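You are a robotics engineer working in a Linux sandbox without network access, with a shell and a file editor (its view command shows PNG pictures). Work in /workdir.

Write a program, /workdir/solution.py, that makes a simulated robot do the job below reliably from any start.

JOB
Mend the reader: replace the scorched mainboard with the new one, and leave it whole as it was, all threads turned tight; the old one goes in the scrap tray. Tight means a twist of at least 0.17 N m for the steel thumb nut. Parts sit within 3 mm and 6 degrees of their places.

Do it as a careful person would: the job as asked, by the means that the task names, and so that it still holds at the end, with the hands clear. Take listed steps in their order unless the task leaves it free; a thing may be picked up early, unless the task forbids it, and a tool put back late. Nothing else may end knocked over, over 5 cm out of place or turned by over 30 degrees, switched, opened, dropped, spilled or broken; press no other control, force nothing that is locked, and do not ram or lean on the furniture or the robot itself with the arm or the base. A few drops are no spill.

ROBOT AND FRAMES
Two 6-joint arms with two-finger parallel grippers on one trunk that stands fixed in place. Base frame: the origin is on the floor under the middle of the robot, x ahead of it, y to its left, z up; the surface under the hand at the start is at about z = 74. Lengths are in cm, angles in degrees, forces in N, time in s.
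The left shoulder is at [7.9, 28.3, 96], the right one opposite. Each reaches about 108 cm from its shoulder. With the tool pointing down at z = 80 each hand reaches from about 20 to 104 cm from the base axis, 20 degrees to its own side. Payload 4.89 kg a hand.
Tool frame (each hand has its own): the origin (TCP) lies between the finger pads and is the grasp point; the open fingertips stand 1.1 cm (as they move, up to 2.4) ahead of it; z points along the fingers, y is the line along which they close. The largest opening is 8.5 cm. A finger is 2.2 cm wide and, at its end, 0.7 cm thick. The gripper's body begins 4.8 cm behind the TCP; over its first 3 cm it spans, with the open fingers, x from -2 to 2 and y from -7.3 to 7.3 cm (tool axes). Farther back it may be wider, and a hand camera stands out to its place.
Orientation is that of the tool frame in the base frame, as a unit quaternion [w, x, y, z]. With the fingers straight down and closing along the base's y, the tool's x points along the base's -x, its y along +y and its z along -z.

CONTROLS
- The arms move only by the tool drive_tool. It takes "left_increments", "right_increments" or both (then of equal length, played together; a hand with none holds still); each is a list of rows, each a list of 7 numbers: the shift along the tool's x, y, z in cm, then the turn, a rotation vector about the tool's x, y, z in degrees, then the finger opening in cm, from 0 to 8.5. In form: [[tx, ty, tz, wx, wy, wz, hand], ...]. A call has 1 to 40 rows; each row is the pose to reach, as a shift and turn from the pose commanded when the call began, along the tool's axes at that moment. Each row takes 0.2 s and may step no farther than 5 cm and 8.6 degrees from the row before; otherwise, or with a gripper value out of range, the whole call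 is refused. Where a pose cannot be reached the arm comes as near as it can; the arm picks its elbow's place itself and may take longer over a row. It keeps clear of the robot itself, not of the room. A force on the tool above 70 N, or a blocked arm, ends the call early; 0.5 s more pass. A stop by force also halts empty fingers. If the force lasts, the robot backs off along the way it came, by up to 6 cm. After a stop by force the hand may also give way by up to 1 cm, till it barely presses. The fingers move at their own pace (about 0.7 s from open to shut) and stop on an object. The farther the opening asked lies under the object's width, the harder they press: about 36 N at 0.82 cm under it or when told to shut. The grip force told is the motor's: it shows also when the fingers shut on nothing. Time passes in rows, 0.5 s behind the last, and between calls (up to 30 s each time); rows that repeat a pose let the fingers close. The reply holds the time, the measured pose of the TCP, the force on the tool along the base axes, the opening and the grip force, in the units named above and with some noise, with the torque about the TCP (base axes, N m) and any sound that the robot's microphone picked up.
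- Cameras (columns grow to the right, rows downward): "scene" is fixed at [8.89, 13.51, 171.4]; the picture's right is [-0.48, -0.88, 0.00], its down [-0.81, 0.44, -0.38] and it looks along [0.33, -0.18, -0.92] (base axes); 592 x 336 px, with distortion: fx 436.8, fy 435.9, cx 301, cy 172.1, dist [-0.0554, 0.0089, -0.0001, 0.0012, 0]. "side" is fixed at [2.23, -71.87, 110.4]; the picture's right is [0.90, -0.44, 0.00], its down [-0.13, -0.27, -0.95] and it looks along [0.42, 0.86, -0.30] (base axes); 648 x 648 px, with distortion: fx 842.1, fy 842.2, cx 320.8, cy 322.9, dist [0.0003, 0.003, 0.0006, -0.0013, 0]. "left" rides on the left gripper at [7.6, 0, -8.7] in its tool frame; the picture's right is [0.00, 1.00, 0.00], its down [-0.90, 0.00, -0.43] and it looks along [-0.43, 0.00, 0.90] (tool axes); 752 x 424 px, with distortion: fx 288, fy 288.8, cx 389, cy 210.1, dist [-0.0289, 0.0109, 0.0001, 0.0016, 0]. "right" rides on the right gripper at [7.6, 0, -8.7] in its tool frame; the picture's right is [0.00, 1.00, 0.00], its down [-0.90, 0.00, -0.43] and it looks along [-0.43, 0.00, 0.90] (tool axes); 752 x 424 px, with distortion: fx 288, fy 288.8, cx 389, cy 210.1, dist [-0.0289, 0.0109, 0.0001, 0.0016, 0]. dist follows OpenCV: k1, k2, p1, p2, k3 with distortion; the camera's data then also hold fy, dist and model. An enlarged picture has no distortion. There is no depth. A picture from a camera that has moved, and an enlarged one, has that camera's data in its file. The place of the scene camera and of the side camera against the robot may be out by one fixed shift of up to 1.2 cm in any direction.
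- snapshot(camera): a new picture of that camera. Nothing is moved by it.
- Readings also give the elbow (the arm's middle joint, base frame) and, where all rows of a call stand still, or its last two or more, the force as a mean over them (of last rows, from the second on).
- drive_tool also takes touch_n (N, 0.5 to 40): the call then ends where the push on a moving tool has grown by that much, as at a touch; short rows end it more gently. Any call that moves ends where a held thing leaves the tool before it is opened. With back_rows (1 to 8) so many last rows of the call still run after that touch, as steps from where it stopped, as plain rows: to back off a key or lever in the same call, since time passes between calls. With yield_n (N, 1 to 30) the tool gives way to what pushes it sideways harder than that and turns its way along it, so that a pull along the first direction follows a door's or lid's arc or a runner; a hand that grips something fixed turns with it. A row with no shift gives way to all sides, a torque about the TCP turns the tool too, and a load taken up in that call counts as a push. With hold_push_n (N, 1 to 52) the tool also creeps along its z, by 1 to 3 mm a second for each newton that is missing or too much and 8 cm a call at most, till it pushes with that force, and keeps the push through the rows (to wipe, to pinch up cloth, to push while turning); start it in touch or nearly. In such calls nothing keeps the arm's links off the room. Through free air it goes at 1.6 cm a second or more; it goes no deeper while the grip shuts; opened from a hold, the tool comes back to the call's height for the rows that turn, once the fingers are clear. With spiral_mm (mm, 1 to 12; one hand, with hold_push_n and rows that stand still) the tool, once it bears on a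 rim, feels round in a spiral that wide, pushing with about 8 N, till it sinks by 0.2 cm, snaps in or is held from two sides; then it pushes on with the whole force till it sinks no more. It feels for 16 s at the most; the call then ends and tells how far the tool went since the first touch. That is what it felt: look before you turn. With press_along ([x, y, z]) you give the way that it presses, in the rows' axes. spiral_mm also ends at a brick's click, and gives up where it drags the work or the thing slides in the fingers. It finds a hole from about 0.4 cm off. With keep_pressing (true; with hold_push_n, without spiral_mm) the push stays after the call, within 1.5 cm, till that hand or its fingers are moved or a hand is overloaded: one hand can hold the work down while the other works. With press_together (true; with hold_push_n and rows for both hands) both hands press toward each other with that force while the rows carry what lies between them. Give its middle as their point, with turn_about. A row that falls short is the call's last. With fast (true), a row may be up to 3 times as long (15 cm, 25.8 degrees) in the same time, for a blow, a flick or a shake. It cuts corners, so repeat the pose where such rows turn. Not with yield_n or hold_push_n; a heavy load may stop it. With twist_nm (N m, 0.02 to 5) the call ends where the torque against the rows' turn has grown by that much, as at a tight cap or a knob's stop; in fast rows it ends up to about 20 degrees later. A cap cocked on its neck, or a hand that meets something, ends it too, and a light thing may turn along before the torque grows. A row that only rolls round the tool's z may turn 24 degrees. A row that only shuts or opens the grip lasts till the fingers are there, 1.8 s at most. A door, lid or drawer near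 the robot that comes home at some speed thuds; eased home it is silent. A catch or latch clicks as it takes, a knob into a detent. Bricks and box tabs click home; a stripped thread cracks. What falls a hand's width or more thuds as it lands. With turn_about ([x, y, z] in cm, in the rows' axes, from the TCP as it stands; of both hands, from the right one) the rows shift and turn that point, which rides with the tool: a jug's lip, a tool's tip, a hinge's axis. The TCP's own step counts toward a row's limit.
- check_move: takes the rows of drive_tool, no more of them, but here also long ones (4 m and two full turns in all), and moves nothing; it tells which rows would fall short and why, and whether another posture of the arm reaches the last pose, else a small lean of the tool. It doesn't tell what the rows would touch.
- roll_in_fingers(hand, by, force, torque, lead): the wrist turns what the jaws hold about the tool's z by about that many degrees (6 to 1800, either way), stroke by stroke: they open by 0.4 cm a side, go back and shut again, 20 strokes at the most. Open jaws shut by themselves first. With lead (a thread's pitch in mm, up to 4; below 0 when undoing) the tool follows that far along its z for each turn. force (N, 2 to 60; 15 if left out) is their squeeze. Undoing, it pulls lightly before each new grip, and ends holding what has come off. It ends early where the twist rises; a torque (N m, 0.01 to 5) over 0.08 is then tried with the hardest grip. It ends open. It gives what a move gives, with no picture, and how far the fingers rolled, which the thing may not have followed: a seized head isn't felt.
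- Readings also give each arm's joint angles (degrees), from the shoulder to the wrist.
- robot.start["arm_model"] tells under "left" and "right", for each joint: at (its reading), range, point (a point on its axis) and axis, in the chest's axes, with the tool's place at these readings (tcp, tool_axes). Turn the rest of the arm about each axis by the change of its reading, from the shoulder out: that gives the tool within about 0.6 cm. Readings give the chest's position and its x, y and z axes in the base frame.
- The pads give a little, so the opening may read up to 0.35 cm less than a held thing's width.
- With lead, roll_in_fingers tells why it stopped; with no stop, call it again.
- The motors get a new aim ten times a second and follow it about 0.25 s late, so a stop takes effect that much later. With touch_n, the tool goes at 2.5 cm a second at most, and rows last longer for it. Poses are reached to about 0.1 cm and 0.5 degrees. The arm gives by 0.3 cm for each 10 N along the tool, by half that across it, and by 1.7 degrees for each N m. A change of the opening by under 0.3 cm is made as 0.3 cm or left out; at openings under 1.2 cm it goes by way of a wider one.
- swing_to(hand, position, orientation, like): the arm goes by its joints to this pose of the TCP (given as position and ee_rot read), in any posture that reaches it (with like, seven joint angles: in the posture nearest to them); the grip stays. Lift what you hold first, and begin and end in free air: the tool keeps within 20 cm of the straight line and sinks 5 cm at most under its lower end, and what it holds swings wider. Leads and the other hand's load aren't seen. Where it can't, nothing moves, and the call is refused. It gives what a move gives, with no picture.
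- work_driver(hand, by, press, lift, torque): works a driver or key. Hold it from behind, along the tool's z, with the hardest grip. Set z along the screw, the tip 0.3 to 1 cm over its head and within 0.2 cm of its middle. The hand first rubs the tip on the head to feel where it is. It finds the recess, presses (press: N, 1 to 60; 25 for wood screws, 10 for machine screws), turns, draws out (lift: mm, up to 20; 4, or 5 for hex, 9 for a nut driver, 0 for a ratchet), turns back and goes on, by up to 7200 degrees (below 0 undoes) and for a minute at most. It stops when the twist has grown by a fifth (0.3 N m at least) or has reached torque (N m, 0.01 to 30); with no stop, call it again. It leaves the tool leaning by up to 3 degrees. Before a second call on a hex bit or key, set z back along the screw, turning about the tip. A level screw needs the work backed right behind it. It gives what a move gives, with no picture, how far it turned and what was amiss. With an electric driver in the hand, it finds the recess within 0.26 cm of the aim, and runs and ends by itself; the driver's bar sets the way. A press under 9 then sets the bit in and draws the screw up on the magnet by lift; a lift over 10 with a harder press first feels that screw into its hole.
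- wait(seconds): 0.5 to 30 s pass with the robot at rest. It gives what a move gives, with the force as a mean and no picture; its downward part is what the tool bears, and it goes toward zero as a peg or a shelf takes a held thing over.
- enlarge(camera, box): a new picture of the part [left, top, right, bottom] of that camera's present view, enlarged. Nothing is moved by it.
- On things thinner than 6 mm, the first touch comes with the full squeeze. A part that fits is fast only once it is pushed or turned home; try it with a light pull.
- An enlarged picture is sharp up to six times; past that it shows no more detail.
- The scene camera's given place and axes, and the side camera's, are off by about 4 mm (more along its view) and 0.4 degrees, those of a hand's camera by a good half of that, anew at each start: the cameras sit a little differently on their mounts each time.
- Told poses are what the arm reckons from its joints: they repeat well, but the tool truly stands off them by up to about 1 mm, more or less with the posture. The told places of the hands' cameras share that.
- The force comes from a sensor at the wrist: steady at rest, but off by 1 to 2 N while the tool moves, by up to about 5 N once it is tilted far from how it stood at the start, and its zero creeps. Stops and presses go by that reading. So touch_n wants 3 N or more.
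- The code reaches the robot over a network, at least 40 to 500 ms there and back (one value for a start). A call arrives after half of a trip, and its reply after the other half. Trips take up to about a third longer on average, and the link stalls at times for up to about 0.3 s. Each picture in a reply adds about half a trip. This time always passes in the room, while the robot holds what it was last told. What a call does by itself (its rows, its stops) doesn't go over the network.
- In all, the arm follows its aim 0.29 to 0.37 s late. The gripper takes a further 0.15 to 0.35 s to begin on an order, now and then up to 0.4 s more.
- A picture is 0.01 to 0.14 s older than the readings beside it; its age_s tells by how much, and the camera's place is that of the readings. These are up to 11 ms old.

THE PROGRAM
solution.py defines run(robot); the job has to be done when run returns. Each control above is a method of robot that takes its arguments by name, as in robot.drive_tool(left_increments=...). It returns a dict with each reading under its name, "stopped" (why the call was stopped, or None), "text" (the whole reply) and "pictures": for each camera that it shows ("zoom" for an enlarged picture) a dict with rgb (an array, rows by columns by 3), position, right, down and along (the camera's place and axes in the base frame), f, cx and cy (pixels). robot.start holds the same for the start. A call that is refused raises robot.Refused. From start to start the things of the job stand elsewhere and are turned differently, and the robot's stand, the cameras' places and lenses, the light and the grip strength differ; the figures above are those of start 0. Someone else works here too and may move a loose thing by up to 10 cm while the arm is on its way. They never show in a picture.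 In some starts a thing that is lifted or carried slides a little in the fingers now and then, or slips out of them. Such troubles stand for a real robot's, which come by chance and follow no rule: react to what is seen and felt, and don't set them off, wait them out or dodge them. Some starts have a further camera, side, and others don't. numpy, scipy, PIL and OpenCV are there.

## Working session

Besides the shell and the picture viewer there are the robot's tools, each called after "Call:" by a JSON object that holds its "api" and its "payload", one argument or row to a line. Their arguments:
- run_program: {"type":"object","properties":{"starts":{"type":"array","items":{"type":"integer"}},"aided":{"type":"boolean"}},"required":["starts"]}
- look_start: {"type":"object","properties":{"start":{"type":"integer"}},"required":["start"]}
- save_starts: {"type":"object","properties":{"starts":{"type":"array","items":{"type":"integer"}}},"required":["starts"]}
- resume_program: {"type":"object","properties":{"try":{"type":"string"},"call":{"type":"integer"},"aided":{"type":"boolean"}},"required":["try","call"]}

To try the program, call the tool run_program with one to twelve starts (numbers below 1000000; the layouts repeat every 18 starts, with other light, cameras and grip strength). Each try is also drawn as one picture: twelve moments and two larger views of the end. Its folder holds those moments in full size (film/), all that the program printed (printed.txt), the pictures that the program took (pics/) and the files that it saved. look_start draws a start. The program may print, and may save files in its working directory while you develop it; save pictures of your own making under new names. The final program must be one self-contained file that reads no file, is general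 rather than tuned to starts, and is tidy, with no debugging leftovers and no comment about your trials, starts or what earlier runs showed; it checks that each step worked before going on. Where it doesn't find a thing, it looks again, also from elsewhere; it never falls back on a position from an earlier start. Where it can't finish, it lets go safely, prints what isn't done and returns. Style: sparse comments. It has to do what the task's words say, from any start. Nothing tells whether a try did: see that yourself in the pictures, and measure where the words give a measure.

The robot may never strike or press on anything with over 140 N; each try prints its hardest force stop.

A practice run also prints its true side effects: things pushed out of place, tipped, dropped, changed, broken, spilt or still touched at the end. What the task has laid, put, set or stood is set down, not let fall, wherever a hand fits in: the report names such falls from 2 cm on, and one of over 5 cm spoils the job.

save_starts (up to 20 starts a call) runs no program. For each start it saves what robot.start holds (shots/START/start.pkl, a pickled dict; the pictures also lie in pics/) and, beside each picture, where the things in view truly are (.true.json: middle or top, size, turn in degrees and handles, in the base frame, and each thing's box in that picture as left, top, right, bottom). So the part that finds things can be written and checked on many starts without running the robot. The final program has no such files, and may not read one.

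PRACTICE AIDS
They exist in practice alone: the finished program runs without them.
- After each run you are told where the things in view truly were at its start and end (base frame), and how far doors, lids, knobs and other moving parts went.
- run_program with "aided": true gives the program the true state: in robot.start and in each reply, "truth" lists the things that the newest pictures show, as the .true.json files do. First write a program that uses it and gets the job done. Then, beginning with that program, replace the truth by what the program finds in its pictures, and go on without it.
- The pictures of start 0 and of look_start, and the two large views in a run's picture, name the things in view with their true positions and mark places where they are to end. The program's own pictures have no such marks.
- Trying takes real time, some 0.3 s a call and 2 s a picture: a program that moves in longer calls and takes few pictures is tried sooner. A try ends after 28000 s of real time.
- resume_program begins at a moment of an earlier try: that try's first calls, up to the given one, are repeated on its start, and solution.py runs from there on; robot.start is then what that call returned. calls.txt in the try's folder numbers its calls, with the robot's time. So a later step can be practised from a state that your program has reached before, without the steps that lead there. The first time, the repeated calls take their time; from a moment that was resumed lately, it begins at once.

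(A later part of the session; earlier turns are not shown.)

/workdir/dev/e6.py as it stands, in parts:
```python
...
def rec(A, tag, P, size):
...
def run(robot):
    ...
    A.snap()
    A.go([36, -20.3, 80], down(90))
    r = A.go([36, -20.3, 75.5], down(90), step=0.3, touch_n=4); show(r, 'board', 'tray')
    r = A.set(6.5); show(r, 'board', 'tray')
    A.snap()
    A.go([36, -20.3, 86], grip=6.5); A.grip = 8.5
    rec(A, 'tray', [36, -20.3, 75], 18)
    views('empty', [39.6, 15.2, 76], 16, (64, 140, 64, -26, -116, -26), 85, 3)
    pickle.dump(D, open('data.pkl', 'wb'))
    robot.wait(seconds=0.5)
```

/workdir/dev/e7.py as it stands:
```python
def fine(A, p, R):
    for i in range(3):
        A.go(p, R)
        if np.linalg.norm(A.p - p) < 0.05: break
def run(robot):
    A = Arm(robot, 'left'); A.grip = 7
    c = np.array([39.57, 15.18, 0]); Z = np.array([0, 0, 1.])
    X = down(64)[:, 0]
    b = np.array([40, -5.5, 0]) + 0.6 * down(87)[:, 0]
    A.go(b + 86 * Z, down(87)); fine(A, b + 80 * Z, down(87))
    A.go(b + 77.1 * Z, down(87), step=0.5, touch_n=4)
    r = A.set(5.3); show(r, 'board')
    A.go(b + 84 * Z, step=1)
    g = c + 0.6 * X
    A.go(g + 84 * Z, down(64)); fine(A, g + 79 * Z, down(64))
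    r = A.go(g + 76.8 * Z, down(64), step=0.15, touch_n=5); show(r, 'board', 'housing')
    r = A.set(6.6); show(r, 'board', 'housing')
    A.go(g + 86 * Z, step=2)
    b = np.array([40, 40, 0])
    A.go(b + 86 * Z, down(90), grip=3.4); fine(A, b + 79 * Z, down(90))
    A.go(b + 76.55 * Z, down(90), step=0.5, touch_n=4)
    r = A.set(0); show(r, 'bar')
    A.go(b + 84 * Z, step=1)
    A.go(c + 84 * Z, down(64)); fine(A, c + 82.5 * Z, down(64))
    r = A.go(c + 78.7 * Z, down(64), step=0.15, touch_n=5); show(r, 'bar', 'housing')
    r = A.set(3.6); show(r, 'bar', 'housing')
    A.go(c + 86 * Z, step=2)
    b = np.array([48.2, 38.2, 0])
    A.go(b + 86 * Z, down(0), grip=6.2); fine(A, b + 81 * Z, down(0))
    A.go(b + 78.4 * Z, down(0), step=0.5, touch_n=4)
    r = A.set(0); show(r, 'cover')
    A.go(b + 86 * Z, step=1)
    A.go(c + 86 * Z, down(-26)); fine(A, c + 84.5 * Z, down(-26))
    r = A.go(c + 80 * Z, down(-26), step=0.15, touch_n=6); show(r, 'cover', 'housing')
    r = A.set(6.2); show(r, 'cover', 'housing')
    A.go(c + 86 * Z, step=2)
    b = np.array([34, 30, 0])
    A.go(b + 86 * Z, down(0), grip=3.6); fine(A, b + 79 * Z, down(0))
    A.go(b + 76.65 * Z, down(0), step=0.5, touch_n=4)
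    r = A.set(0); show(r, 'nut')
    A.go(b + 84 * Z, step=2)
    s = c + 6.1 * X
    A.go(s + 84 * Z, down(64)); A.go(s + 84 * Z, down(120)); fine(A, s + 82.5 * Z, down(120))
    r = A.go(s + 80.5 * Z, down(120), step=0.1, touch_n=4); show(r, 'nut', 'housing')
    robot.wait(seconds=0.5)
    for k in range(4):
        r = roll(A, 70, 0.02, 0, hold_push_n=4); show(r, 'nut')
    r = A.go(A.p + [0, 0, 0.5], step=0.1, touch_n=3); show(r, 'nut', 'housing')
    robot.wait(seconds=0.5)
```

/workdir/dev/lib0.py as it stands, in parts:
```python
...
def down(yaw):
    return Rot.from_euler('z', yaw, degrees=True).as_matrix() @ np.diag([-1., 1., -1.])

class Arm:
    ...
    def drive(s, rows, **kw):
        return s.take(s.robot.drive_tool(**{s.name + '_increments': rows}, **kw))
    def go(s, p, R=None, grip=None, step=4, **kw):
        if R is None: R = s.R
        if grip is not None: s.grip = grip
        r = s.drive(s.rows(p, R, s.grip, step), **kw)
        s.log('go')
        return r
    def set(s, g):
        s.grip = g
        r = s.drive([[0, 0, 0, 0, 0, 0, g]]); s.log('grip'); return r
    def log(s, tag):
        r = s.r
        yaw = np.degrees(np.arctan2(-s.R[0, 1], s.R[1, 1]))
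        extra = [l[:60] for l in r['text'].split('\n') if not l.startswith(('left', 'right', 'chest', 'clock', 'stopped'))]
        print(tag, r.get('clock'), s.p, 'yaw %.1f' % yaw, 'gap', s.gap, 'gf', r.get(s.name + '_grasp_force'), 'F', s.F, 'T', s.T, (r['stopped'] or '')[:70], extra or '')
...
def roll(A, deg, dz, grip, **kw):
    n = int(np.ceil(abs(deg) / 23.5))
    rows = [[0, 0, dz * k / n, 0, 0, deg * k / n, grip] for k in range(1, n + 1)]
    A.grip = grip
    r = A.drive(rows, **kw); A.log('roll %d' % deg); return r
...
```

```bash
cd /workdir; awk '$2>661 && $2<674' runs/009_start0/printed.txt | grep -v '^   T' | cut -c1-200; awk '$2>659 && $2<674' runs/009_start0/calls.txt; ls runs/009_start0/pics
```

```text
grip 661.6 [39.33 14.6  77.26] yaw 63.9 gap 6.59 gf 0.0 F [ 0.5 -0.4  0.9] T [ 0.06  0.1  -0.02]  
go 663.5 [39.26 14.71 86.02] yaw 63.9 gap 6.59 gf 0.1 F [ 0.9 -0.4  0.7] T [ 0.06  0.18 -0.02]  
go 665.8 [39.89 39.97 85.91] yaw 90.2 gap 3.4 gf 0.2 F [ 0.3 -0.4  0.8] T [ 0.06  0.06 -0.02]  
go 667.0 [40.03 40.05 79.04] yaw 90.2 gap 3.4 gf 0.1 F [ 0.3 -0.6  0.8] T [ 0.09  0.07 -0.02]  
go 668.1 [40.02 40.05 78.92] yaw 89.6 gap 3.4 gf 0.0 F [0.5 0.2 1.4] T [-0.02  0.1  -0.01]  
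go 669.1 [39.98 39.99 79.06] yaw 90.2 gap 3.4 gf 0.1 F [ 1.1 -0.3  0.7] T [ 0.06  0.21 -0.02]  
go 670.9 [39.99 39.96 77.8 ] yaw 90.1 gap 3.4 gf 0.2 F [ 0.3 -0.2  0.9] T [ 0.04  0.07 -0.02] stopped in row 6 (left hand): the force on the tool passed its limit a ['stops so far: 1, the hardest at 7
grip 672.6 [40.   39.95 77.8 ] yaw 90.1 gap 0.0 gf 28.7 F [ 0.2 -0.2  1.1] T [ 0.04  0.05 -0.02]  ['stops so far: 1, the hardest at 70 N']
306 660.1 s drive_tool
307 661.6 s drive_tool
308 663.5 s drive_tool
309 665.8 s drive_tool
310 667.0 s drive_tool
311 668.1 s drive_tool
312 669.1 s drive_tool
313 670.9 s drive_tool
314 672.6 s drive_toolls: cannot access 'runs/009_start0/pics': No such file or directory
```

```bash
cd /workdir; python3 - <<'EOF'
s=open('dev/e7.py').read()
a=s.index("    b = np.array([40, -5.5, 0])"); b=s.index("    b = np.array([40, 40, 0])")
s=s[:a]+'''    b = np.array([48.2, 38.2, 0])
    A.go(b + 86 * Z, down(0), grip=6.2); fine(A, b + 81 * Z, down(0))
    A.go(b + 78.4 * Z, down(0), step=0.25, touch_n=4)
    A.set(0); A.go(b + 79 * Z); A.go([51, 38.2, 79]); A.go([51, 38.2, 78], step=0.15, touch_n=4); A.set(6.2); A.go([51, 38.2, 86])
'''+s[b:]
s=s.replace("b = np.array([48.2, 38.2, 0])\n    A.go(b + 86 * Z, down(0), grip=6.2); fine(A, b + 81 * Z, down(0))\n    A.go(b + 78.4 * Z, down(0), step=0.5","b = np.array([51, 38.2, 0])\n    A.go(b + 86 * Z, down(0), grip=6.2); fine(A, b + 81 * Z, down(0))\n    A.go(b + 78.4 * Z, down(0), step=0.5").replace('step=0.5, touch','step=0.25, touch')
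s=s.replace("    A.go(b + 84 * Z, step=1)\n    A.go(c + 84","    A.go(b + 84 * Z, step=1); rec(A, 'barheld', A.p - 2 * Z, 15)\n    A.go(c + 84")
s=s.replace("    A.go(b + 86 * Z, step=1)\n","    A.go(b + 86 * Z, step=1); rec(A, 'coverheld', A.p - 2 * Z, 15)\n")
s=s.replace("    A.go(c + 86 * Z, step=2)\n    b = np.array([51","    A.go(c + 86 * Z, step=2); rec(A, 'barin', c + 77 * Z, 15)\n    b = np.array([51")
s=s.replace("    A.go(c + 86 * Z, step=2)\n    b = np.array([34","    A.go(c + 86 * Z, step=2); rec(A, 'coveron', c + 78 * Z, 15)\n    b = np.array([34")
s=s.replace("    r = A.go(s + 80.5","    rec(A, 'nutheld', A.p - 2 * Z, 5)\n    r = A.go(s + 80.5")
s+="    pickle.dump(D, open('data.pkl', 'wb'))\n"
r=open('dev/e6.py').read()
open('dev/rec.py','w').write(r[:r.index('def run')])
open('dev/e8.py','w').write(s)
EOF
sed -i "s/not l.startswith(('left', 'right', 'chest', 'clock', 'stopped'))/not l.startswith(('left', 'right', 'chest', 'clock', 'stop'))/" dev/lib0.py
cat dev/lib0.py dev/rec.py dev/e8.py > solution.py
```

```text
(no output)
```

Call:
{"api": "resume_program", "payload": {
  "try": "runs/009_start0",
  "call": 308,
  "aided": true
}}

```text
start 0: the program ran to its end; ended at 772 s after 63 calls; force stops 0; side effects: rd nut1 is still touched; picture: runs/010_start0/film.png
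truly, at the start (base frame, cm): reader housing middle [39.4, 14.5, 76.7], turned -117.0 degrees; mainboard middle [40.0, -5.5, 75.9], turned -3.0 degrees; yellow cover middle [39.7, 15.1, 77.8], turned -117.0 degrees; steel thumb nut middle [42.5, 20.6, 78.8], turned -117.0 degrees; steel thumb nut middle [37.0, 9.7, 78.8], turned -117.0 degrees; scrap tray top [36.0, -20.3, 74.4], turned -90.0 degrees; spare rest middle [40.0, -5.5, 74.7], turned -93.0 degrees; leaflet middle [72.7, 16.3, 87.3], turned -74.0 degrees; scrap tray middle [36.0, -20.3, 75.3], turned -90.0 degrees
truly, at the end (base frame, cm): reader housing middle [39.2, 14.6, 76.7], turned -116.0 degrees; mainboard middle [39.5, 15.1, 76.1], turned -26.0 degrees; white clamp bar middle [39.5, 15.2, 77.1], turned -117.0 degrees; yellow cover middle [39.5, 15.2, 78.1], turned -116.0 degrees; steel thumb nut middle [39.8, 30.0, 74.7], turned -180.0 degrees; steel thumb nut middle [36.8, 9.7, 79.3], turned -145.0 degrees; scorched mainboard middle [36.0, -19.6, 74.9], turned 0.0 degrees; scrap tray top [36.0, -20.3, 74.4], turned -90.0 degrees; spare rest middle [40.0, -5.5, 74.7], turned -93.0 degrees; scrap tray middle [36.0, -20.3, 75.3], turned -90.0 degrees; leaflet middle [72.7, 16.3, 87.3], turned -74.0 degrees
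 -0.3  1. ] T [ 0.06  0.11 -0.02]  
grip 748.4 [34.   29.99 76.67] yaw -0.2 gap 2.32 gf 35.5 F [ 0.5 -0.8  1. ] T [ 0.12  0.1  -0.02]  
   T steel thumb nut [39.8, 30.0, 74.7] [2.4, 2.4, 1.5] -180.0 0 [74.0, 75.5]
   T steel thumb nut [34.0, 30.0, 74.8] [2.4, 2.4, 1.5] 15.0 0 [74.0, 75.5]
go 750.0 [34. 30. 84.] yaw -0.2 gap 2.32 gf 35.6 F [ 1.1 -0.3  0.4] T [ 0.05  0.17 -0.04]  
go 752.7 [36.87  9.67 84.03] yaw 63.9 gap 2.32 gf 35.7 F [0.2 0.1 0.5] T [ 0.    0.07 -0.03]  
go 755.1 [36.93  9.75 84.01] yaw 120.2 gap 2.32 gf 36.2 F [ 1.  -0.1  0. ] T [ 0.02  0.16 -0.01]  
go 756.2 [36.88  9.67 82.5 ] yaw 120.0 gap 2.32 gf 36.0 F [ 1.1 -0.2  0.9] T [ 0.04  0.18 -0.03]  
go 761.4 [36.88  9.67 81.3 ] yaw 120.0 gap 2.32 gf 35.4 F [ 0.4 -0.6 -0.9] T [ 0.04  0.08 -0.03] stopped in row 14 (left hand): the force on the tool changed by as muc 
   T reader housing [39.2, 14.6, 76.7] [16.3, 11.0, 5.4] -117.0 0 [74.0, 79.4]
   T steel thumb nut [39.8, 30.0, 74.7] [2.4, 2.4, 1.5] -180.0 0 [74.0, 75.5]
   T steel thumb nut [36.8, 9.8, 79.4] [2.4, 2.4, 1.5] 135.0 0 [78.6, 80.1]
roll 70 764.4 [36.85  9.68 81.28] yaw 49.9 gap 2.32 gf 36.4 F [-2.9 -0.5  3.5] T [-0.04  0.19 -0.01]  
   T steel thumb nut [39.8, 30.0, 74.7] [2.4, 2.4, 1.5] -180.0 0 [74.0, 75.5]
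   T steel thumb nut [36.8, 9.8, 79.3] [2.4, 2.4, 1.5] 65.0 0 [78.6, 80.1]
roll 70 765.9 [36.88  9.72 81.26] yaw -20.4 gap 2.32 gf 35.4 F [-2.5  0.9  4.1] T [0.13 0.11 0.01]  
   T steel thumb nut [39.8, 30.0, 74.7] [2.4, 2.4, 1.5] -180.0 0 [74.0, 75.5]
   T steel thumb nut [36.9, 9.7, 79.3] [2.4, 2.4, 1.5] -5.0 0 [78.6, 80.1]
roll 70 767.5 [36.93  9.75 81.25] yaw -90.1 gap 2.32 gf 35.9 F [1.8 2.9 1. ] T [ 0.    0.06 -0.02]  
   T steel thumb nut [39.8, 30.0, 74.7] [2.4, 2.4, 1.5] -180.0 0 [74.0, 75.5]
   T steel thumb nut [36.9, 9.7, 79.3] [2.4, 2.4, 1.5] -75.0 0 [78.6, 80.1]
roll 70 769.1 [36.98  9.7  81.23] yaw -160.1 gap 2.32 gf 35.2 F [1.8 2.4 3.6] T [ 0.2   0.06 -0.01]  
   T steel thumb nut [39.8, 30.0, 74.7] [2.4, 2.4, 1.5] -180.0 0 [74.0, 75.5]
   T steel thumb nut [36.9, 9.7, 79.3] [2.4, 2.4, 1.5] -145.0 0 [78.5, 80.0]
go 770.6 [36.93  9.72 81.23] yaw -160.1 gap 2.32 gf 35.5 F [0.6 0.1 0.8] T [ 0.06  0.16 -0.04] stopped in row 4 (left hand): the force on the tool changed by as much 
   T reader housing [39.2, 14.6, 76.7] [16.3, 11.0, 5.4] -116.0 0 [74.0, 79.4]
   T steel thumb nut [39.8, 30.0, 74.7] [2.4, 2.4, 1.5] -180.0 0 [74.0, 75.5]
   T steel thumb nut [36.8, 9.7, 79.3] [2.4, 2.4, 1.5] -145.0 0 [78.5, 80.0]
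```

```bash
cd /workdir; tail -12 runs/010_start0/calls.txt; grep -B1 -E '^   T' runs/010_start0/printed.txt | grep -v '^--' | cut -c1-125 | head -22
```

```text
360 755.1 s drive_tool
361 756.2 s drive_tool
362 757.5 s wait
363 757.7 s enlarge
364 761.4 s drive_tool
365 762.7 s wait
366 764.4 s drive_tool
367 765.9 s drive_tool
368 767.5 s drive_tool
369 769.1 s drive_tool
370 770.6 s drive_tool
371 771.9 s wait
grip 691.7 [40.   40.04 76.56] yaw 89.8 gap 2.6 gf 36.1 F [ 0.7 -0.1  1.5] T [-0.03  0.15 -0.04]  
   T white clamp bar [39.9, 40.0, 74.4] [13.8, 2.6, 0.8] -90.0 0 [74.0, 74.8]
go 704.1 [39.58 15.2  80.61] yaw 64.1 gap 2.6 gf 35.7 F [ 1.  -0.8  1.5] T [ 0.09  0.12 -0.04] stopped in row 15 (left hand):
   T reader housing [39.3, 14.6, 76.7] [16.3, 11.0, 5.4] -116.0 0 [74.0, 79.4]
   T white clamp bar [39.5, 15.2, 78.4] [13.8, 2.6, 0.8] -116.0 0 [78.0, 78.9]
grip 705.5 [39.58 15.2  80.61] yaw 64.1 gap 3.6 gf 0.1 F [ 0.7 -0.3  1.1] T [ 0.06  0.13 -0.02]  
   T reader housing [39.3, 14.6, 76.7] [16.3, 11.0, 5.4] -116.0 0 [74.0, 79.4]
   T white clamp bar [39.6, 15.3, 77.1] [13.8, 2.6, 0.8] -116.0 0 [76.7, 77.5]
grip 720.5 [50.99 38.24 78.36] yaw 0.1 gap 4.8 gf 35.3 F [ 1.  -0.4  1.3] T [ 0.07  0.08 -0.03]  
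   T yellow cover [50.9, 38.2, 75.8] [15.0, 11.0, 3.6] -90.0 0 [74.0, 77.6]
go 734.3 [39.53 15.22 80.91] yaw -26.0 gap 4.8 gf 35.4 F [ 0.1 -0.5 -0.5] T [ 0.08  0.04 -0.03] stopped in row 27 (left hand)
   T reader housing [39.3, 14.6, 76.7] [16.3, 11.0, 5.4] -116.0 0 [74.0, 79.4]
   T yellow cover [39.5, 15.2, 78.4] [15.0, 11.0, 3.6] -116.0 0 [76.5, 80.2]
grip 735.7 [39.56 15.22 80.9 ] yaw -26.0 gap 6.24 gf 0.0 F [ 0.1 -0.3  1.2] T [ 0.05  0.01 -0.02]  
   T reader housing [39.3, 14.6, 76.7] [16.3, 11.0, 5.4] -116.0 0 [74.0, 79.4]
   T yellow cover [39.5, 15.2, 78.1] [15.0, 11.0, 3.6] -116.0 2 [76.0, 80.2]
grip 748.4 [34.   29.99 76.67] yaw -0.2 gap 2.32 gf 35.5 F [ 0.5 -0.8  1. ] T [ 0.12  0.1  -0.02]  
   T steel thumb nut [39.8, 30.0, 74.7] [2.4, 2.4, 1.5] -180.0 0 [74.0, 75.5]
   T steel thumb nut [34.0, 30.0, 74.8] [2.4, 2.4, 1.5] 15.0 0 [74.0, 75.5]
go 761.4 [36.88  9.67 81.3 ] yaw 120.0 gap 2.32 gf 35.4 F [ 0.4 -0.6 -0.9] T [ 0.04  0.08 -0.03] stopped in row 14 (left hand
   T reader housing [39.2, 14.6, 76.7] [16.3, 11.0, 5.4] -117.0 0 [74.0, 79.4]
   T steel thumb nut [39.8, 30.0, 74.7] [2.4, 2.4, 1.5] -180.0 0 [74.0, 75.5]
```

```bash
cd /workdir; cp runs/010_start0/data.pkl dev/d010.pkl; cat > dev/e9.py <<'EOF'
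def brief(r):
    print('   ', [(t['name'][:6], t['centre'], t['yaw'], t['tilt']) for t in r['truth'] if t['name'] in ('reader housing', 'yellow cover') or (t['name'] == 'steel thumb nut' and t['centre'][2] > 77)])
def run(robot):
    A = Arm(robot, 'left'); A.grip = 0
    for i in range(9):
        A.set(3.4)
        j7 = A.r['left_joint angles'][6]
        roll(A, j7 - 165, 0, 3.4)
        A.set(0)
        r = roll(A, 320, 0.089, 0, twist_nm=0.1); brief(r)
        if r['stopped']: break
    robot.wait(seconds=0.5)
    A.set(3.4)
    j7 = A.r['left_joint angles'][6]
    roll(A, j7 - 100, 0, 3.4)
    A.set(0)
    for k in range(24):
        r = A.drive([[0, 0, 0, 0, 0, 2, 0], [0, 0, 0, 0, 0, 4, 0], [0, 0, 0, 0, 0, 4, 0]], hold_push_n=20, keep_pressing=True); A.log('t'); brief(r)
EOF
cat dev/lib0.py dev/e9.py > solution.py
```

```text
(no output)
```

Call:
{"api": "resume_program", "payload": {
  "try": "runs/010_start0",
  "call": 371,
  "aided": true
}}

```text
start 0: the program ran to its end; ended at 874 s after 52 calls; force stops 0; side effects: rd cover is still touched; rd nut1 is still touched; picture: runs/011_start0/film.png
truly, at the start (base frame, cm): reader housing middle [39.4, 14.5, 76.7], turned -117.0 degrees; mainboard middle [40.0, -5.5, 75.9], turned -3.0 degrees; yellow cover middle [39.7, 15.1, 77.8], turned -117.0 degrees; steel thumb nut middle [42.5, 20.6, 78.8], turned -117.0 degrees; steel thumb nut middle [37.0, 9.7, 78.8], turned -117.0 degrees; scrap tray top [36.0, -20.3, 74.4], turned -90.0 degrees; spare rest middle [40.0, -5.5, 74.7], turned -93.0 degrees; leaflet middle [72.7, 16.3, 87.3], turned -74.0 degrees; scrap tray middle [36.0, -20.3, 75.3], turned -90.0 degrees
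truly, at the end (base frame, cm): reader housing middle [40.3, 14.2, 76.7], turned -119.0 degrees; mainboard middle [40.6, 14.7, 76.1], turned -29.0 degrees; white clamp bar middle [40.7, 14.8, 77.1], turned -119.0 degrees; yellow cover middle [40.6, 14.8, 78.1], turned -119.0 degrees; steel thumb nut middle [39.8, 30.0, 74.7], turned -180.0 degrees; steel thumb nut middle [37.7, 9.4, 78.8], turned 26.0 degrees; scorched mainboard middle [36.0, -19.6, 74.9], turned 0.0 degrees; scrap tray top [36.0, -20.3, 74.4], turned -90.0 degrees; spare rest middle [40.0, -5.5, 74.7], turned -93.0 degrees; scrap tray middle [36.0, -20.3, 75.3], turned -90.0 degrees; leaflet middle [72.7, 16.3, 87.3], turned -74.0 degrees
t 859.1 [36.61  9.59 80.56] yaw 15.9 gap 2.32 gf 35.9 F [-10.8  -0.7  19.6] T [0.29 0.14 0.38]  
    [('reader', [39.4, 14.6, 76.7], -116.0, 0), ('yellow', [39.6, 15.2, 78.1], -116.0, 2), ('steel ', [37.0, 9.8, 78.8], 31.0, 0)]
t 860.6 [36.58  9.62 80.56] yaw 12.1 gap 2.32 gf 36.2 F [-10.3  -0.7  19.5] T [0.34 0.29 0.51]  
    [('reader', [39.4, 14.6, 76.7], -117.0, 0), ('yellow', [39.7, 15.2, 78.1], -116.0, 2), ('steel ', [37.0, 9.8, 78.8], 30.0, 0)]
t 862.0 [36.61  9.68 80.56] yaw 8.1 gap 2.37 gf 35.9 F [-10.4  -0.6  19.2] T [0.32 0.26 0.52]  
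    [('reader', [39.5, 14.6, 76.7], -117.0, 0), ('yellow', [39.7, 15.2, 78.1], -117.0, 2), ('steel ', [37.0, 9.8, 78.8], 29.0, 0)]
t 863.5 [36.65  9.72 80.56] yaw 4.2 gap 2.37 gf 35.8 F [-12.    0.3  19.8] T [0.42 0.2  0.42]  
    [('reader', [39.6, 14.6, 76.7], -117.0, 0), ('yellow', [39.9, 15.2, 78.1], -117.0, 2), ('steel ', [37.1, 9.8, 78.8], 29.0, 0)]
t 864.9 [36.58  9.74 80.56] yaw 0.2 gap 2.39 gf 35.6 F [-11.4   2.9  19.5] T [0.43 0.22 0.43]  
    [('reader', [39.7, 14.6, 76.7], -117.0, 0), ('yellow', [39.9, 15.2, 78.1], -117.0, 2), ('steel ', [37.2, 9.8, 78.8], 28.0, 0)]
t 866.4 [36.62  9.76 80.56] yaw -4.2 gap 2.39 gf 35.9 F [-11.3   3.2  19.6] T [0.37 0.14 0.39]  
    [('reader', [39.8, 14.6, 76.7], -117.0, 0), ('yellow', [40.0, 15.2, 78.1], -117.0, 2), ('steel ', [37.3, 9.8, 78.8], 28.0, 0)]
t 867.8 [36.66  9.79 80.57] yaw -8.0 gap 2.37 gf 35.6 F [-10.1   6.1  19.8] T [0.42 0.15 0.34]  
    [('reader', [39.9, 14.6, 76.7], -118.0, 0), ('yellow', [40.1, 15.2, 78.1], -117.0, 2), ('steel ', [37.3, 9.7, 78.8], 28.0, 0)]
t 869.3 [36.66  9.83 80.56] yaw -12.0 gap 2.37 gf 35.7 F [-10.7   5.8  22.6] T [0.41 0.06 0.27]  
    [('reader', [39.9, 14.5, 76.7], -118.0, 0), ('yellow', [40.2, 15.1, 78.1], -117.0, 2), ('steel ', [37.4, 9.7, 78.8], 28.0, 0)]
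t 870.8 [36.7   9.84 80.56] yaw -16.2 gap 2.32 gf 35.4 F [-8.6  7.6 20.1] T [0.4  0.09 0.25]  
    [('reader', [40.0, 14.5, 76.7], -118.0, 0), ('yellow', [40.3, 15.1, 78.1], -117.0, 2), ('steel ', [37.5, 9.6, 78.8], 28.0, 0)]
t 872.2 [36.68  9.87 80.55] yaw -19.9 gap 2.32 gf 35.9 F [-8.6  8.2 19.6] T [0.3  0.   0.43]  
    [('reader', [40.1, 14.5, 76.7], -118.0, 0), ('yellow', [40.3, 15.0, 78.1], -117.0, 2), ('steel ', [37.5, 9.6, 78.8], 28.0, 0)]
t 873.7 [36.81  9.75 80.55] yaw -23.9 gap 2.32 gf 36.2 F [-4.5  5.8 18.6] T [0.23 0.22 0.46]  
    [('reader', [40.3, 14.2, 76.7], -119.0, 0), ('yellow', [40.6, 14.8, 78.1], -119.0, 2), ('steel ', [37.7, 9.4, 78.8], 26.0, 0)]
```

```bash
cd /workdir; grep -A1 -E '^(roll 320|t )' runs/011_start0/printed.txt | grep -v '^--' | cut -c1-150 | head -56
```

```text
roll 320 782.6 [36.95  9.66 81.11] yaw 176.2 gap 2.32 gf 36.4 F [ 0.8 -0.5  0.8] T [ 0.03  0.09 -0.01]  
    [('reader', [39.2, 14.6, 76.7], -116.0, 0), ('yellow', [39.5, 15.2, 78.1], -116.0, 2), ('steel ', [36.8, 9.7, 79.2], -106.0, 0)]
roll 320 792.9 [36.91  9.7  81.02] yaw 176.2 gap 2.39 gf 35.8 F [ 1.2 -1.1  0.9] T [ 0.08  0.17 -0.01]  
    [('reader', [39.3, 14.6, 76.7], -116.0, 0), ('yellow', [39.5, 15.2, 78.1], -116.0, 2), ('steel ', [36.8, 9.7, 79.1], -66.0, 0)]
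roll 320 803.3 [36.9   9.7  80.95] yaw 176.2 gap 2.37 gf 35.7 F [ 0.7 -0.5  1.1] T [ 0.    0.05 -0.01]  
    [('reader', [39.3, 14.6, 76.7], -116.0, 0), ('yellow', [39.5, 15.2, 78.1], -116.0, 2), ('steel ', [36.8, 9.7, 79.0], -25.0, 0)]
roll 320 813.7 [36.95  9.66 80.91] yaw 176.1 gap 2.32 gf 35.9 F [ 0.3 -0.1  0.5] T [ 0.05  0.07 -0.01]  
    [('reader', [39.3, 14.6, 76.7], -116.0, 0), ('yellow', [39.5, 15.2, 78.1], -116.0, 2), ('steel ', [36.8, 9.7, 78.9], 15.0, 0)]
roll 320 825.4 [36.94  9.66 80.78] yaw 176.4 gap 2.39 gf 35.7 F [ 0.7 -0.3  0.4] T [0.06 0.11 0.01]  
    [('reader', [39.3, 14.6, 76.7], -116.0, 0), ('yellow', [39.5, 15.2, 78.1], -116.0, 2), ('steel ', [36.9, 9.7, 78.8], 55.0, 0)]
roll 320 833.2 [36.9   9.69 80.75] yaw 115.0 gap 2.32 gf 36.1 F [ 1.2 -0.6  0.6] T [ 0.04  0.21 -0.14] stopped in row 3 (left hand): the torque grew b
    [('reader', [39.3, 14.6, 76.7], -116.0, 0), ('yellow', [39.5, 15.2, 78.1], -116.0, 2), ('steel ', [36.8, 9.7, 78.8], 40.0, 0)]
t 840.0 [36.89  9.69 80.69] yaw 67.3 gap 2.39 gf 35.6 F [-2.4  1.3 18.4] T [0.21 0.25 0.  ]  
    [('reader', [39.2, 14.6, 76.7], -116.0, 0), ('yellow', [39.5, 15.2, 78.1], -116.0, 2), ('steel ', [36.8, 9.7, 78.8], 39.0, 0)]
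t 841.5 [36.88  9.67 80.58] yaw 63.3 gap 2.37 gf 36.2 F [-2.2  2.6 17. ] T [0.01 0.22 0.03]  
    [('reader', [39.3, 14.6, 76.7], -116.0, 0), ('yellow', [39.5, 15.2, 78.1], -116.0, 2), ('steel ', [36.8, 9.7, 78.8], 39.0, 0)]
t 843.0 [36.89  9.66 80.55] yaw 59.9 gap 2.37 gf 36.0 F [-3.7  2.6 20.8] T [0.22 0.02 0.31]  
    [('reader', [39.3, 14.6, 76.7], -116.0, 0), ('yellow', [39.5, 15.2, 78.1], -116.0, 2), ('steel ', [36.8, 9.7, 78.8], 38.0, 0)]
t 844.4 [36.88  9.64 80.54] yaw 55.9 gap 2.32 gf 35.7 F [-4.4 -1.3 20.8] T [0.31 0.21 0.29]  
    [('reader', [39.3, 14.6, 76.7], -116.0, 0), ('yellow', [39.5, 15.2, 78.1], -116.0, 2), ('steel ', [36.8, 9.7, 78.8], 38.0, 0)]
t 845.9 [36.88  9.63 80.55] yaw 51.8 gap 2.32 gf 35.9 F [-3.9 -1.4 17.8] T [0.19 0.23 0.37]  
    [('reader', [39.3, 14.6, 76.7], -116.0, 0), ('yellow', [39.5, 15.2, 78.1], -116.0, 2), ('steel ', [36.8, 9.7, 78.8], 37.0, 0)]
t 847.3 [36.87  9.62 80.55] yaw 47.9 gap 2.32 gf 35.9 F [-4.5 -1.5 20.4] T [0.33 0.26 0.42]  
    [('reader', [39.3, 14.6, 76.7], -116.0, 0), ('yellow', [39.5, 15.2, 78.1], -116.0, 2), ('steel ', [36.9, 9.7, 78.8], 35.0, 0)]
t 848.8 [36.84  9.59 80.55] yaw 43.9 gap 2.32 gf 35.9 F [-5.1 -0.9 20.8] T [0.17 0.22 0.41]  
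    [('reader', [39.3, 14.6, 76.7], -116.0, 0), ('yellow', [39.5, 15.2, 78.1], -116.0, 2), ('steel ', [36.9, 9.7, 78.8], 33.0, 0)]
t 850.4 [36.8   9.57 80.55] yaw 40.0 gap 2.37 gf 35.5 F [-4.9 -2.1 20.4] T [0.32 0.35 0.47]  
    [('reader', [39.3, 14.6, 76.7], -116.0, 0), ('yellow', [39.5, 15.2, 78.1], -116.0, 2), ('steel ', [36.9, 9.7, 78.8], 32.0, 0)]
t 851.8 [36.74  9.55 80.55] yaw 36.0 gap 2.37 gf 35.8 F [-8.  -2.7 21. ] T [0.3  0.35 0.45]  
    [('reader', [39.3, 14.6, 76.7], -116.0, 0), ('yellow', [39.5, 15.2, 78.1], -116.0, 2), ('steel ', [36.9, 9.7, 78.8], 32.0, 0)]
t 853.3 [36.69  9.53 80.54] yaw 31.9 gap 2.39 gf 36.0 F [-7.7 -3.5 17.9] T [0.48 0.29 0.34]  
    [('reader', [39.3, 14.6, 76.7], -116.0, 0), ('yellow', [39.5, 15.2, 78.1], -116.0, 2), ('steel ', [36.9, 9.7, 78.8], 32.0, 0)]
t 854.7 [36.66  9.54 80.55] yaw 27.9 gap 2.37 gf 35.7 F [-9.1 -5.6 18.8] T [0.37 0.35 0.36]  
    [('reader', [39.3, 14.6, 76.7], -116.0, 0), ('yellow', [39.5, 15.2, 78.1], -116.0, 2), ('steel ', [36.9, 9.7, 78.8], 32.0, 0)]
t 856.2 [36.64  9.56 80.56] yaw 23.5 gap 2.37 gf 36.2 F [-11.3  -3.5  22.3] T [0.27 0.43 0.21]  
    [('reader', [39.3, 14.6, 76.7], -116.0, 0), ('yellow', [39.6, 15.2, 78.1], -116.0, 2), ('steel ', [36.9, 9.7, 78.8], 32.0, 0)]
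t 857.6 [36.64  9.59 80.56] yaw 19.6 gap 2.32 gf 36.1 F [-9.7 -0.9 19.7] T [0.37 0.32 0.29]  
    [('reader', [39.4, 14.6, 76.7], -116.0, 0), ('yellow', [39.6, 15.2, 78.1], -116.0, 2), ('steel ', [36.9, 9.7, 78.8], 32.0, 0)]
t 859.1 [36.61  9.59 80.56] yaw 15.9 gap 2.32 gf 35.9 F [-10.8  -0.7  19.6] T [0.29 0.14 0.38]  
    [('reader', [39.4, 14.6, 76.7], -116.0, 0), ('yellow', [39.6, 15.2, 78.1], -116.0, 2), ('steel ', [37.0, 9.8, 78.8], 31.0, 0)]
t 860.6 [36.58  9.62 80.56] yaw 12.1 gap 2.32 gf 36.2 F [-10.3  -0.7  19.5] T [0.34 0.29 0.51]  
    [('reader', [39.4, 14.6, 76.7], -117.0, 0), ('yellow', [39.7, 15.2, 78.1], -116.0, 2), ('steel ', [37.0, 9.8, 78.8], 30.0, 0)]
t 862.0 [36.61  9.68 80.56] yaw 8.1 gap 2.37 gf 35.9 F [-10.4  -0.6  19.2] T [0.32 0.26 0.52]  
    [('reader', [39.5, 14.6, 76.7], -117.0, 0), ('yellow', [39.7, 15.2, 78.1], -117.0, 2), ('steel ', [37.0, 9.8, 78.8], 29.0, 0)]
t 863.5 [36.65  9.72 80.56] yaw 4.2 gap 2.37 gf 35.8 F [-12.    0.3  19.8] T [0.42 0.2  0.42]  
    [('reader', [39.6, 14.6, 76.7], -117.0, 0), ('yellow', [39.9, 15.2, 78.1], -117.0, 2), ('steel ', [37.1, 9.8, 78.8], 29.0, 0)]
t 864.9 [36.58  9.74 80.56] yaw 0.2 gap 2.39 gf 35.6 F [-11.4   2.9  19.5] T [0.43 0.22 0.43]  
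    [('reader', [39.7, 14.6, 76.7], -117.0, 0), ('yellow', [39.9, 15.2, 78.1], -117.0, 2), ('steel ', [37.2, 9.8, 78.8], 28.0, 0)]
t 866.4 [36.62  9.76 80.56] yaw -4.2 gap 2.39 gf 35.9 F [-11.3   3.2  19.6] T [0.37 0.14 0.39]  
    [('reader', [39.8, 14.6, 76.7], -117.0, 0), ('yellow', [40.0, 15.2, 78.1], -117.0, 2), ('steel ', [37.3, 9.8, 78.8], 28.0, 0)]
t 867.8 [36.66  9.79 80.57] yaw -8.0 gap 2.37 gf 35.6 F [-10.1   6.1  19.8] T [0.42 0.15 0.34]  
    [('reader', [39.9, 14.6, 76.7], -118.0, 0), ('yellow', [40.1, 15.2, 78.1], -117.0, 2), ('steel ', [37.3, 9.7, 78.8], 28.0, 0)]
t 869.3 [36.66  9.83 80.56] yaw -12.0 gap 2.37 gf 35.7 F [-10.7   5.8  22.6] T [0.41 0.06 0.27]  
    [('reader', [39.9, 14.5, 76.7], -118.0, 0), ('yellow', [40.2, 15.1, 78.1], -117.0, 2), ('steel ', [37.4, 9.7, 78.8], 28.0, 0)]
t 870.8 [36.7   9.84 80.56] yaw -16.2 gap 2.32 gf 35.4 F [-8.6  7.6 20.1] T [0.4  0.09 0.25]  
    [('reader', [40.0, 14.5, 76.7], -118.0, 0), ('yellow', [40.3, 15.1, 78.1], -117.0, 2), ('steel ', [37.5, 9.6, 78.8], 28.0, 0)]
```

```bash
cd /workdir; cat > dev/geo.py <<'EOF'
import numpy as np, cv2, pickle
from scipy.spatial.transform import Rotation as Rot
from scipy.optimize import least_squares
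def Rz(a): return Rot.from_euler('z',a,degrees=True).as_matrix()
def cam(pic,delta):
    C=np.stack([pic['right'],pic['down'],pic['along']],1)
    C=Rot.from_matrix(C).as_matrix()
    return np.array(pic['position'])+C@delta[:3], C@Rot.from_rotvec(delta[3:],degrees=True).as_matrix()
def project(pic,P,delta=np.zeros(6)):
    p,C=cam(pic,delta); d=(np.asarray(P,float)-p)@C
    return np.stack([pic['cx']+pic['f']*d[...,0]/d[...,2],pic['cy']+pic['f']*d[...,1]/d[...,2]],-1)
def rect(pic,c,yaw,z,hx,hy,res,delta=np.zeros(6),grid=True):
    X,Y=np.meshgrid(np.arange(-hx,hx,res),np.arange(hy,-hy,-res))
    P=np.stack([X,Y,0*X],-1)@Rz(yaw).T+[c[0],c[1],z]
    uv=project(pic,P,delta).astype('f')
    im=cv2.remap(pic['rgb'],uv[...,0],uv[...,1],cv2.INTER_CUBIC)
    if grid:
        for x in range(-int(hx),int(hx)+1):
            for y in range(-int(hy),int(hy)+1):
                cv2.drawMarker(im,(int(round((x+hx)/res)),int(round((hy-y)/res))),(255,0,0) if x or y else (255,0,255),cv2.MARKER_CROSS,7 if x and y else 13,1)
    return im
EOF
cd dev; python3 - <<'EOF'
from geo import *
D=pickle.load(open('d008.pkl','rb'))
# ring centres by ellipse fit, then a first camera correction
obs=[]
for d in D[:6]:
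    g=d['pic']['rgb'].min(2).astype(float)
    m=(g>120).astype('u1')
    cs,_=cv2.findContours(m,cv2.RETR_LIST,cv2.CHAIN_APPROX_NONE)
    u=project(d['pic'],[48.2,38.2,77.6])
    es=[cv2.fitEllipse(c) for c in cs if len(c)>20]
    es=sorted([e for e in es if np.hypot(*(e[0]-u))<25],key=lambda e:max(e[1]))
    obs.append(np.array(es[0][0])); print(u,es[0][0],[round(max(e[1]),1) for e in es])
def res(x):
    return np.r_[np.concatenate([project(d['pic'],[x[0],x[1],77.6],x[2:])-o for d,o in zip(D,obs)])/0.5,x[2:]/0.25]
r=least_squares(res,[48.2,38.2,0,0,0,0,0,0]); print(r.x.round(3),r.fun.round(1))
dl=r.x[2:]; np.save('dl.npy',dl)
a=rect(D[5]['pic'],r.x[:2],-90,77.6,3,3,0.0125,dl)
b=rect(D[10]['pic'],[34,30],0,75.5,2,3,0.0125,dl)
c=rect(D[18]['pic'],[40,-5.5],-93,75.8,4.8,3,0.0125,dl)
e=rect(D[7]['pic'],[40,40],-90,74.8,7.5,1.6,0.0125,dl)
top=np.hstack([a,b,c]); M=np.zeros((top.shape[0]+e.shape[0],top.shape[1],3),'u1'); M[:top.shape[0]]=top; M[top.shape[0]:,:e.shape[1]]=e
cv2.imwrite('../m.png',M[...,::-1])
EOF
```

```text
[556.1115281  172.25635322] (552.8621826171875, 177.8572998046875) [35.8, 44.4, 78.7, 87.2, 122.0, 130.4]
[310.79539833  41.31485624] (313.32891845703125, 50.71222686767578) [41.0, 50.4, 90.0, 99.3, 143.6]
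[556.00374907 170.08269897] (553.6817016601562, 175.64308166503906) [35.7, 44.6, 78.9, 87.5, 122.1, 130.7]
[428.78598875 367.60230733] (428.5646057128906, 370.0550842285156) [28.2, 35.0, 61.9, 68.7, 95.8, 102.5]
[272.43529058 343.19282398] (274.60614013671875, 345.9845275878906) [29.2, 36.2, 64.3, 71.1, 99.4, 106.3]
[508.97151489 287.32798629] (507.8813781738281, 290.60992431640625) [26.9, 32.9, 59.0, 65.0, 91.2, 97.0]
[ 4.8226e+01  3.8129e+01 -1.1000e-02 -9.9000e-02 -6.4000e-02  1.4400e-01
 -4.3000e-02  5.4000e-02] [ 1.2  0.4 -0.8 -0.2 -0.6  0.5  0.4 -0.7  0.4 -0.4 -0.4  0.3 -0.  -0.4
 -0.3  0.6 -0.2  0.2]
```

View /workdir/m.png

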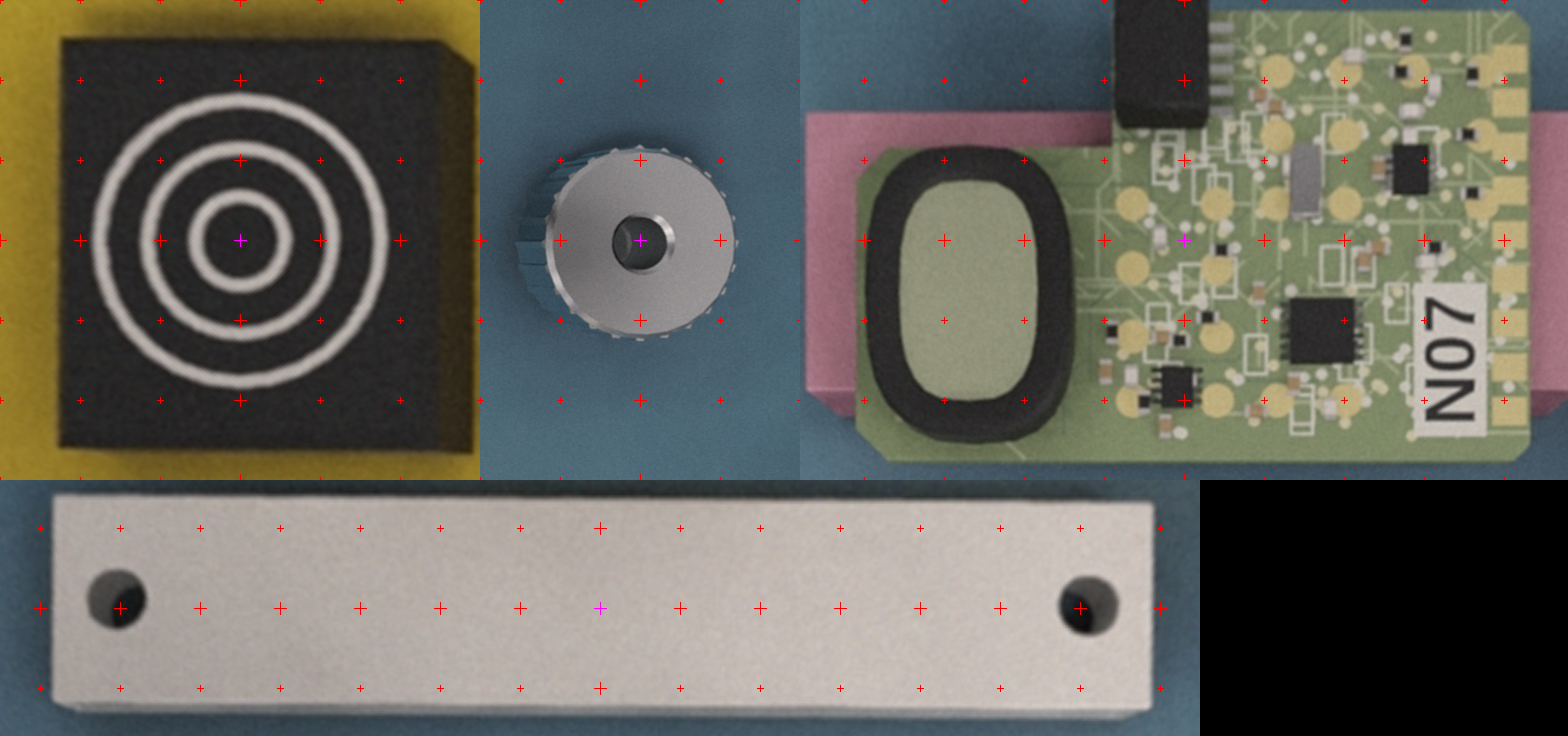

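Call:
{"api": "save_starts", "payload": {
  "starts": [18,19,20,21,22,23,24,25,26,27,28,29,30,31,32,33,34,35]
}}

```text
shots/18: start.pkl, pics/000_scene.true.json, pics/000_right.true.json, pics/000_left.true.json, pics/000_side.true.json
shots/19: start.pkl, pics/000_scene.true.json, pics/000_right.true.json, pics/000_left.true.json, pics/000_side.true.json
shots/20: start.pkl, pics/000_scene.true.json, pics/000_right.true.json, pics/000_left.true.json, pics/000_side.true.json
shots/21: start.pkl, pics/000_scene.true.json, pics/000_right.true.json, pics/000_left.true.json, pics/000_side.true.json
shots/22: start.pkl, pics/000_scene.true.json, pics/000_right.true.json, pics/000_left.true.json, pics/000_side.true.json
shots/23: start.pkl, pics/000_scene.true.json, pics/000_right.true.json, pics/000_left.true.json, pics/000_side.true.json
shots/24: start.pkl, pics/000_scene.true.json, pics/000_right.true.json, pics/000_left.true.json, pics/000_side.true.json
shots/25: start.pkl, pics/000_scene.true.json, pics/000_right.true.json, pics/000_left.true.json, pics/000_side.true.json
shots/26: start.pkl, pics/000_scene.true.json, pics/000_right.true.json, pics/000_left.true.json, pics/000_side.true.json
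shots/27: start.pkl, pics/000_scene.true.json, pics/000_right.true.json, pics/000_left.true.json, pics/000_side.true.json
shots/28: start.pkl, pics/000_scene.true.json, pics/000_right.true.json, pics/000_left.true.json, pics/000_side.true.json
shots/29: start.pkl, pics/000_scene.true.json, pics/000_right.true.json, pics/000_left.true.json, pics/000_side.true.json
shots/30: start.pkl, pics/000_scene.true.json, pics/000_right.true.json, pics/000_left.true.json, pics/000_side.true.json
shots/31: start.pkl, pics/000_scene.true.json, pics/000_right.true.json, pics/000_left.true.json, pics/000_side.true.json
shots/32: start.pkl, pics/000_scene.true.json, pics/000_right.true.json, pics/000_left.true.json, pics/000_side.true.json
shots/33: start.pkl, pics/000_scene.true.json, pics/000_right.true.json, pics/000_left.true.json, pics/000_side.true.json
shots/34: start.pkl, pics/000_scene.true.json, pics/000_right.true.json, pics/000_left.true.json, pics/000_side.true.json
shots/35: start.pkl, pics/000_scene.true.json, pics/000_right.true.json, pics/000_left.true.json, pics/000_side.true.json
```

Call:
{"api": "save_starts", "payload": {
  "starts": [36,37,38,39,40,41,42,43,44,45,46,47,48,49,50,51,52,53]
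}}

```text
shots/36: start.pkl, pics/000_scene.true.json, pics/000_right.true.json, pics/000_left.true.json, pics/000_side.true.json
shots/37: start.pkl, pics/000_scene.true.json, pics/000_right.true.json, pics/000_left.true.json, pics/000_side.true.json
shots/38: start.pkl, pics/000_scene.true.json, pics/000_right.true.json, pics/000_left.true.json, pics/000_side.true.json
shots/39: start.pkl, pics/000_scene.true.json, pics/000_right.true.json, pics/000_left.true.json, pics/000_side.true.json
shots/40: start.pkl, pics/000_scene.true.json, pics/000_right.true.json, pics/000_left.true.json, pics/000_side.true.json
shots/41: start.pkl, pics/000_scene.true.json, pics/000_right.true.json, pics/000_left.true.json, pics/000_side.true.json
shots/42: start.pkl, pics/000_scene.true.json, pics/000_right.true.json, pics/000_left.true.json, pics/000_side.true.json
shots/43: start.pkl, pics/000_scene.true.json, pics/000_right.true.json, pics/000_left.true.json, pics/000_side.true.json
shots/44: start.pkl, pics/000_scene.true.json, pics/000_right.true.json, pics/000_left.true.json, pics/000_side.true.json
shots/45: start.pkl, pics/000_scene.true.json, pics/000_right.true.json, pics/000_left.true.json, pics/000_side.true.json
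shots/46: start.pkl, pics/000_scene.true.json, pics/000_right.true.json, pics/000_left.true.json, pics/000_side.true.json
shots/47: start.pkl, pics/000_scene.true.json, pics/000_right.true.json, pics/000_left.true.json, pics/000_side.true.json
shots/48: start.pkl, pics/000_scene.true.json, pics/000_right.true.json, pics/000_left.true.json, pics/000_side.true.json
shots/49: start.pkl, pics/000_scene.true.json, pics/000_right.true.json, pics/000_left.true.json, pics/000_side.true.json
shots/50: start.pkl, pics/000_scene.true.json, pics/000_right.true.json, pics/000_left.true.json, pics/000_side.true.json
shots/51: start.pkl, pics/000_scene.true.json, pics/000_right.true.json, pics/000_left.true.json, pics/000_side.true.json
shots/52: start.pkl, pics/000_scene.true.json, pics/000_right.true.json, pics/000_left.true.json, pics/000_side.true.json
shots/53: start.pkl, pics/000_scene.true.json, pics/000_right.true.json, pics/000_left.true.json, pics/000_side.true.json
```

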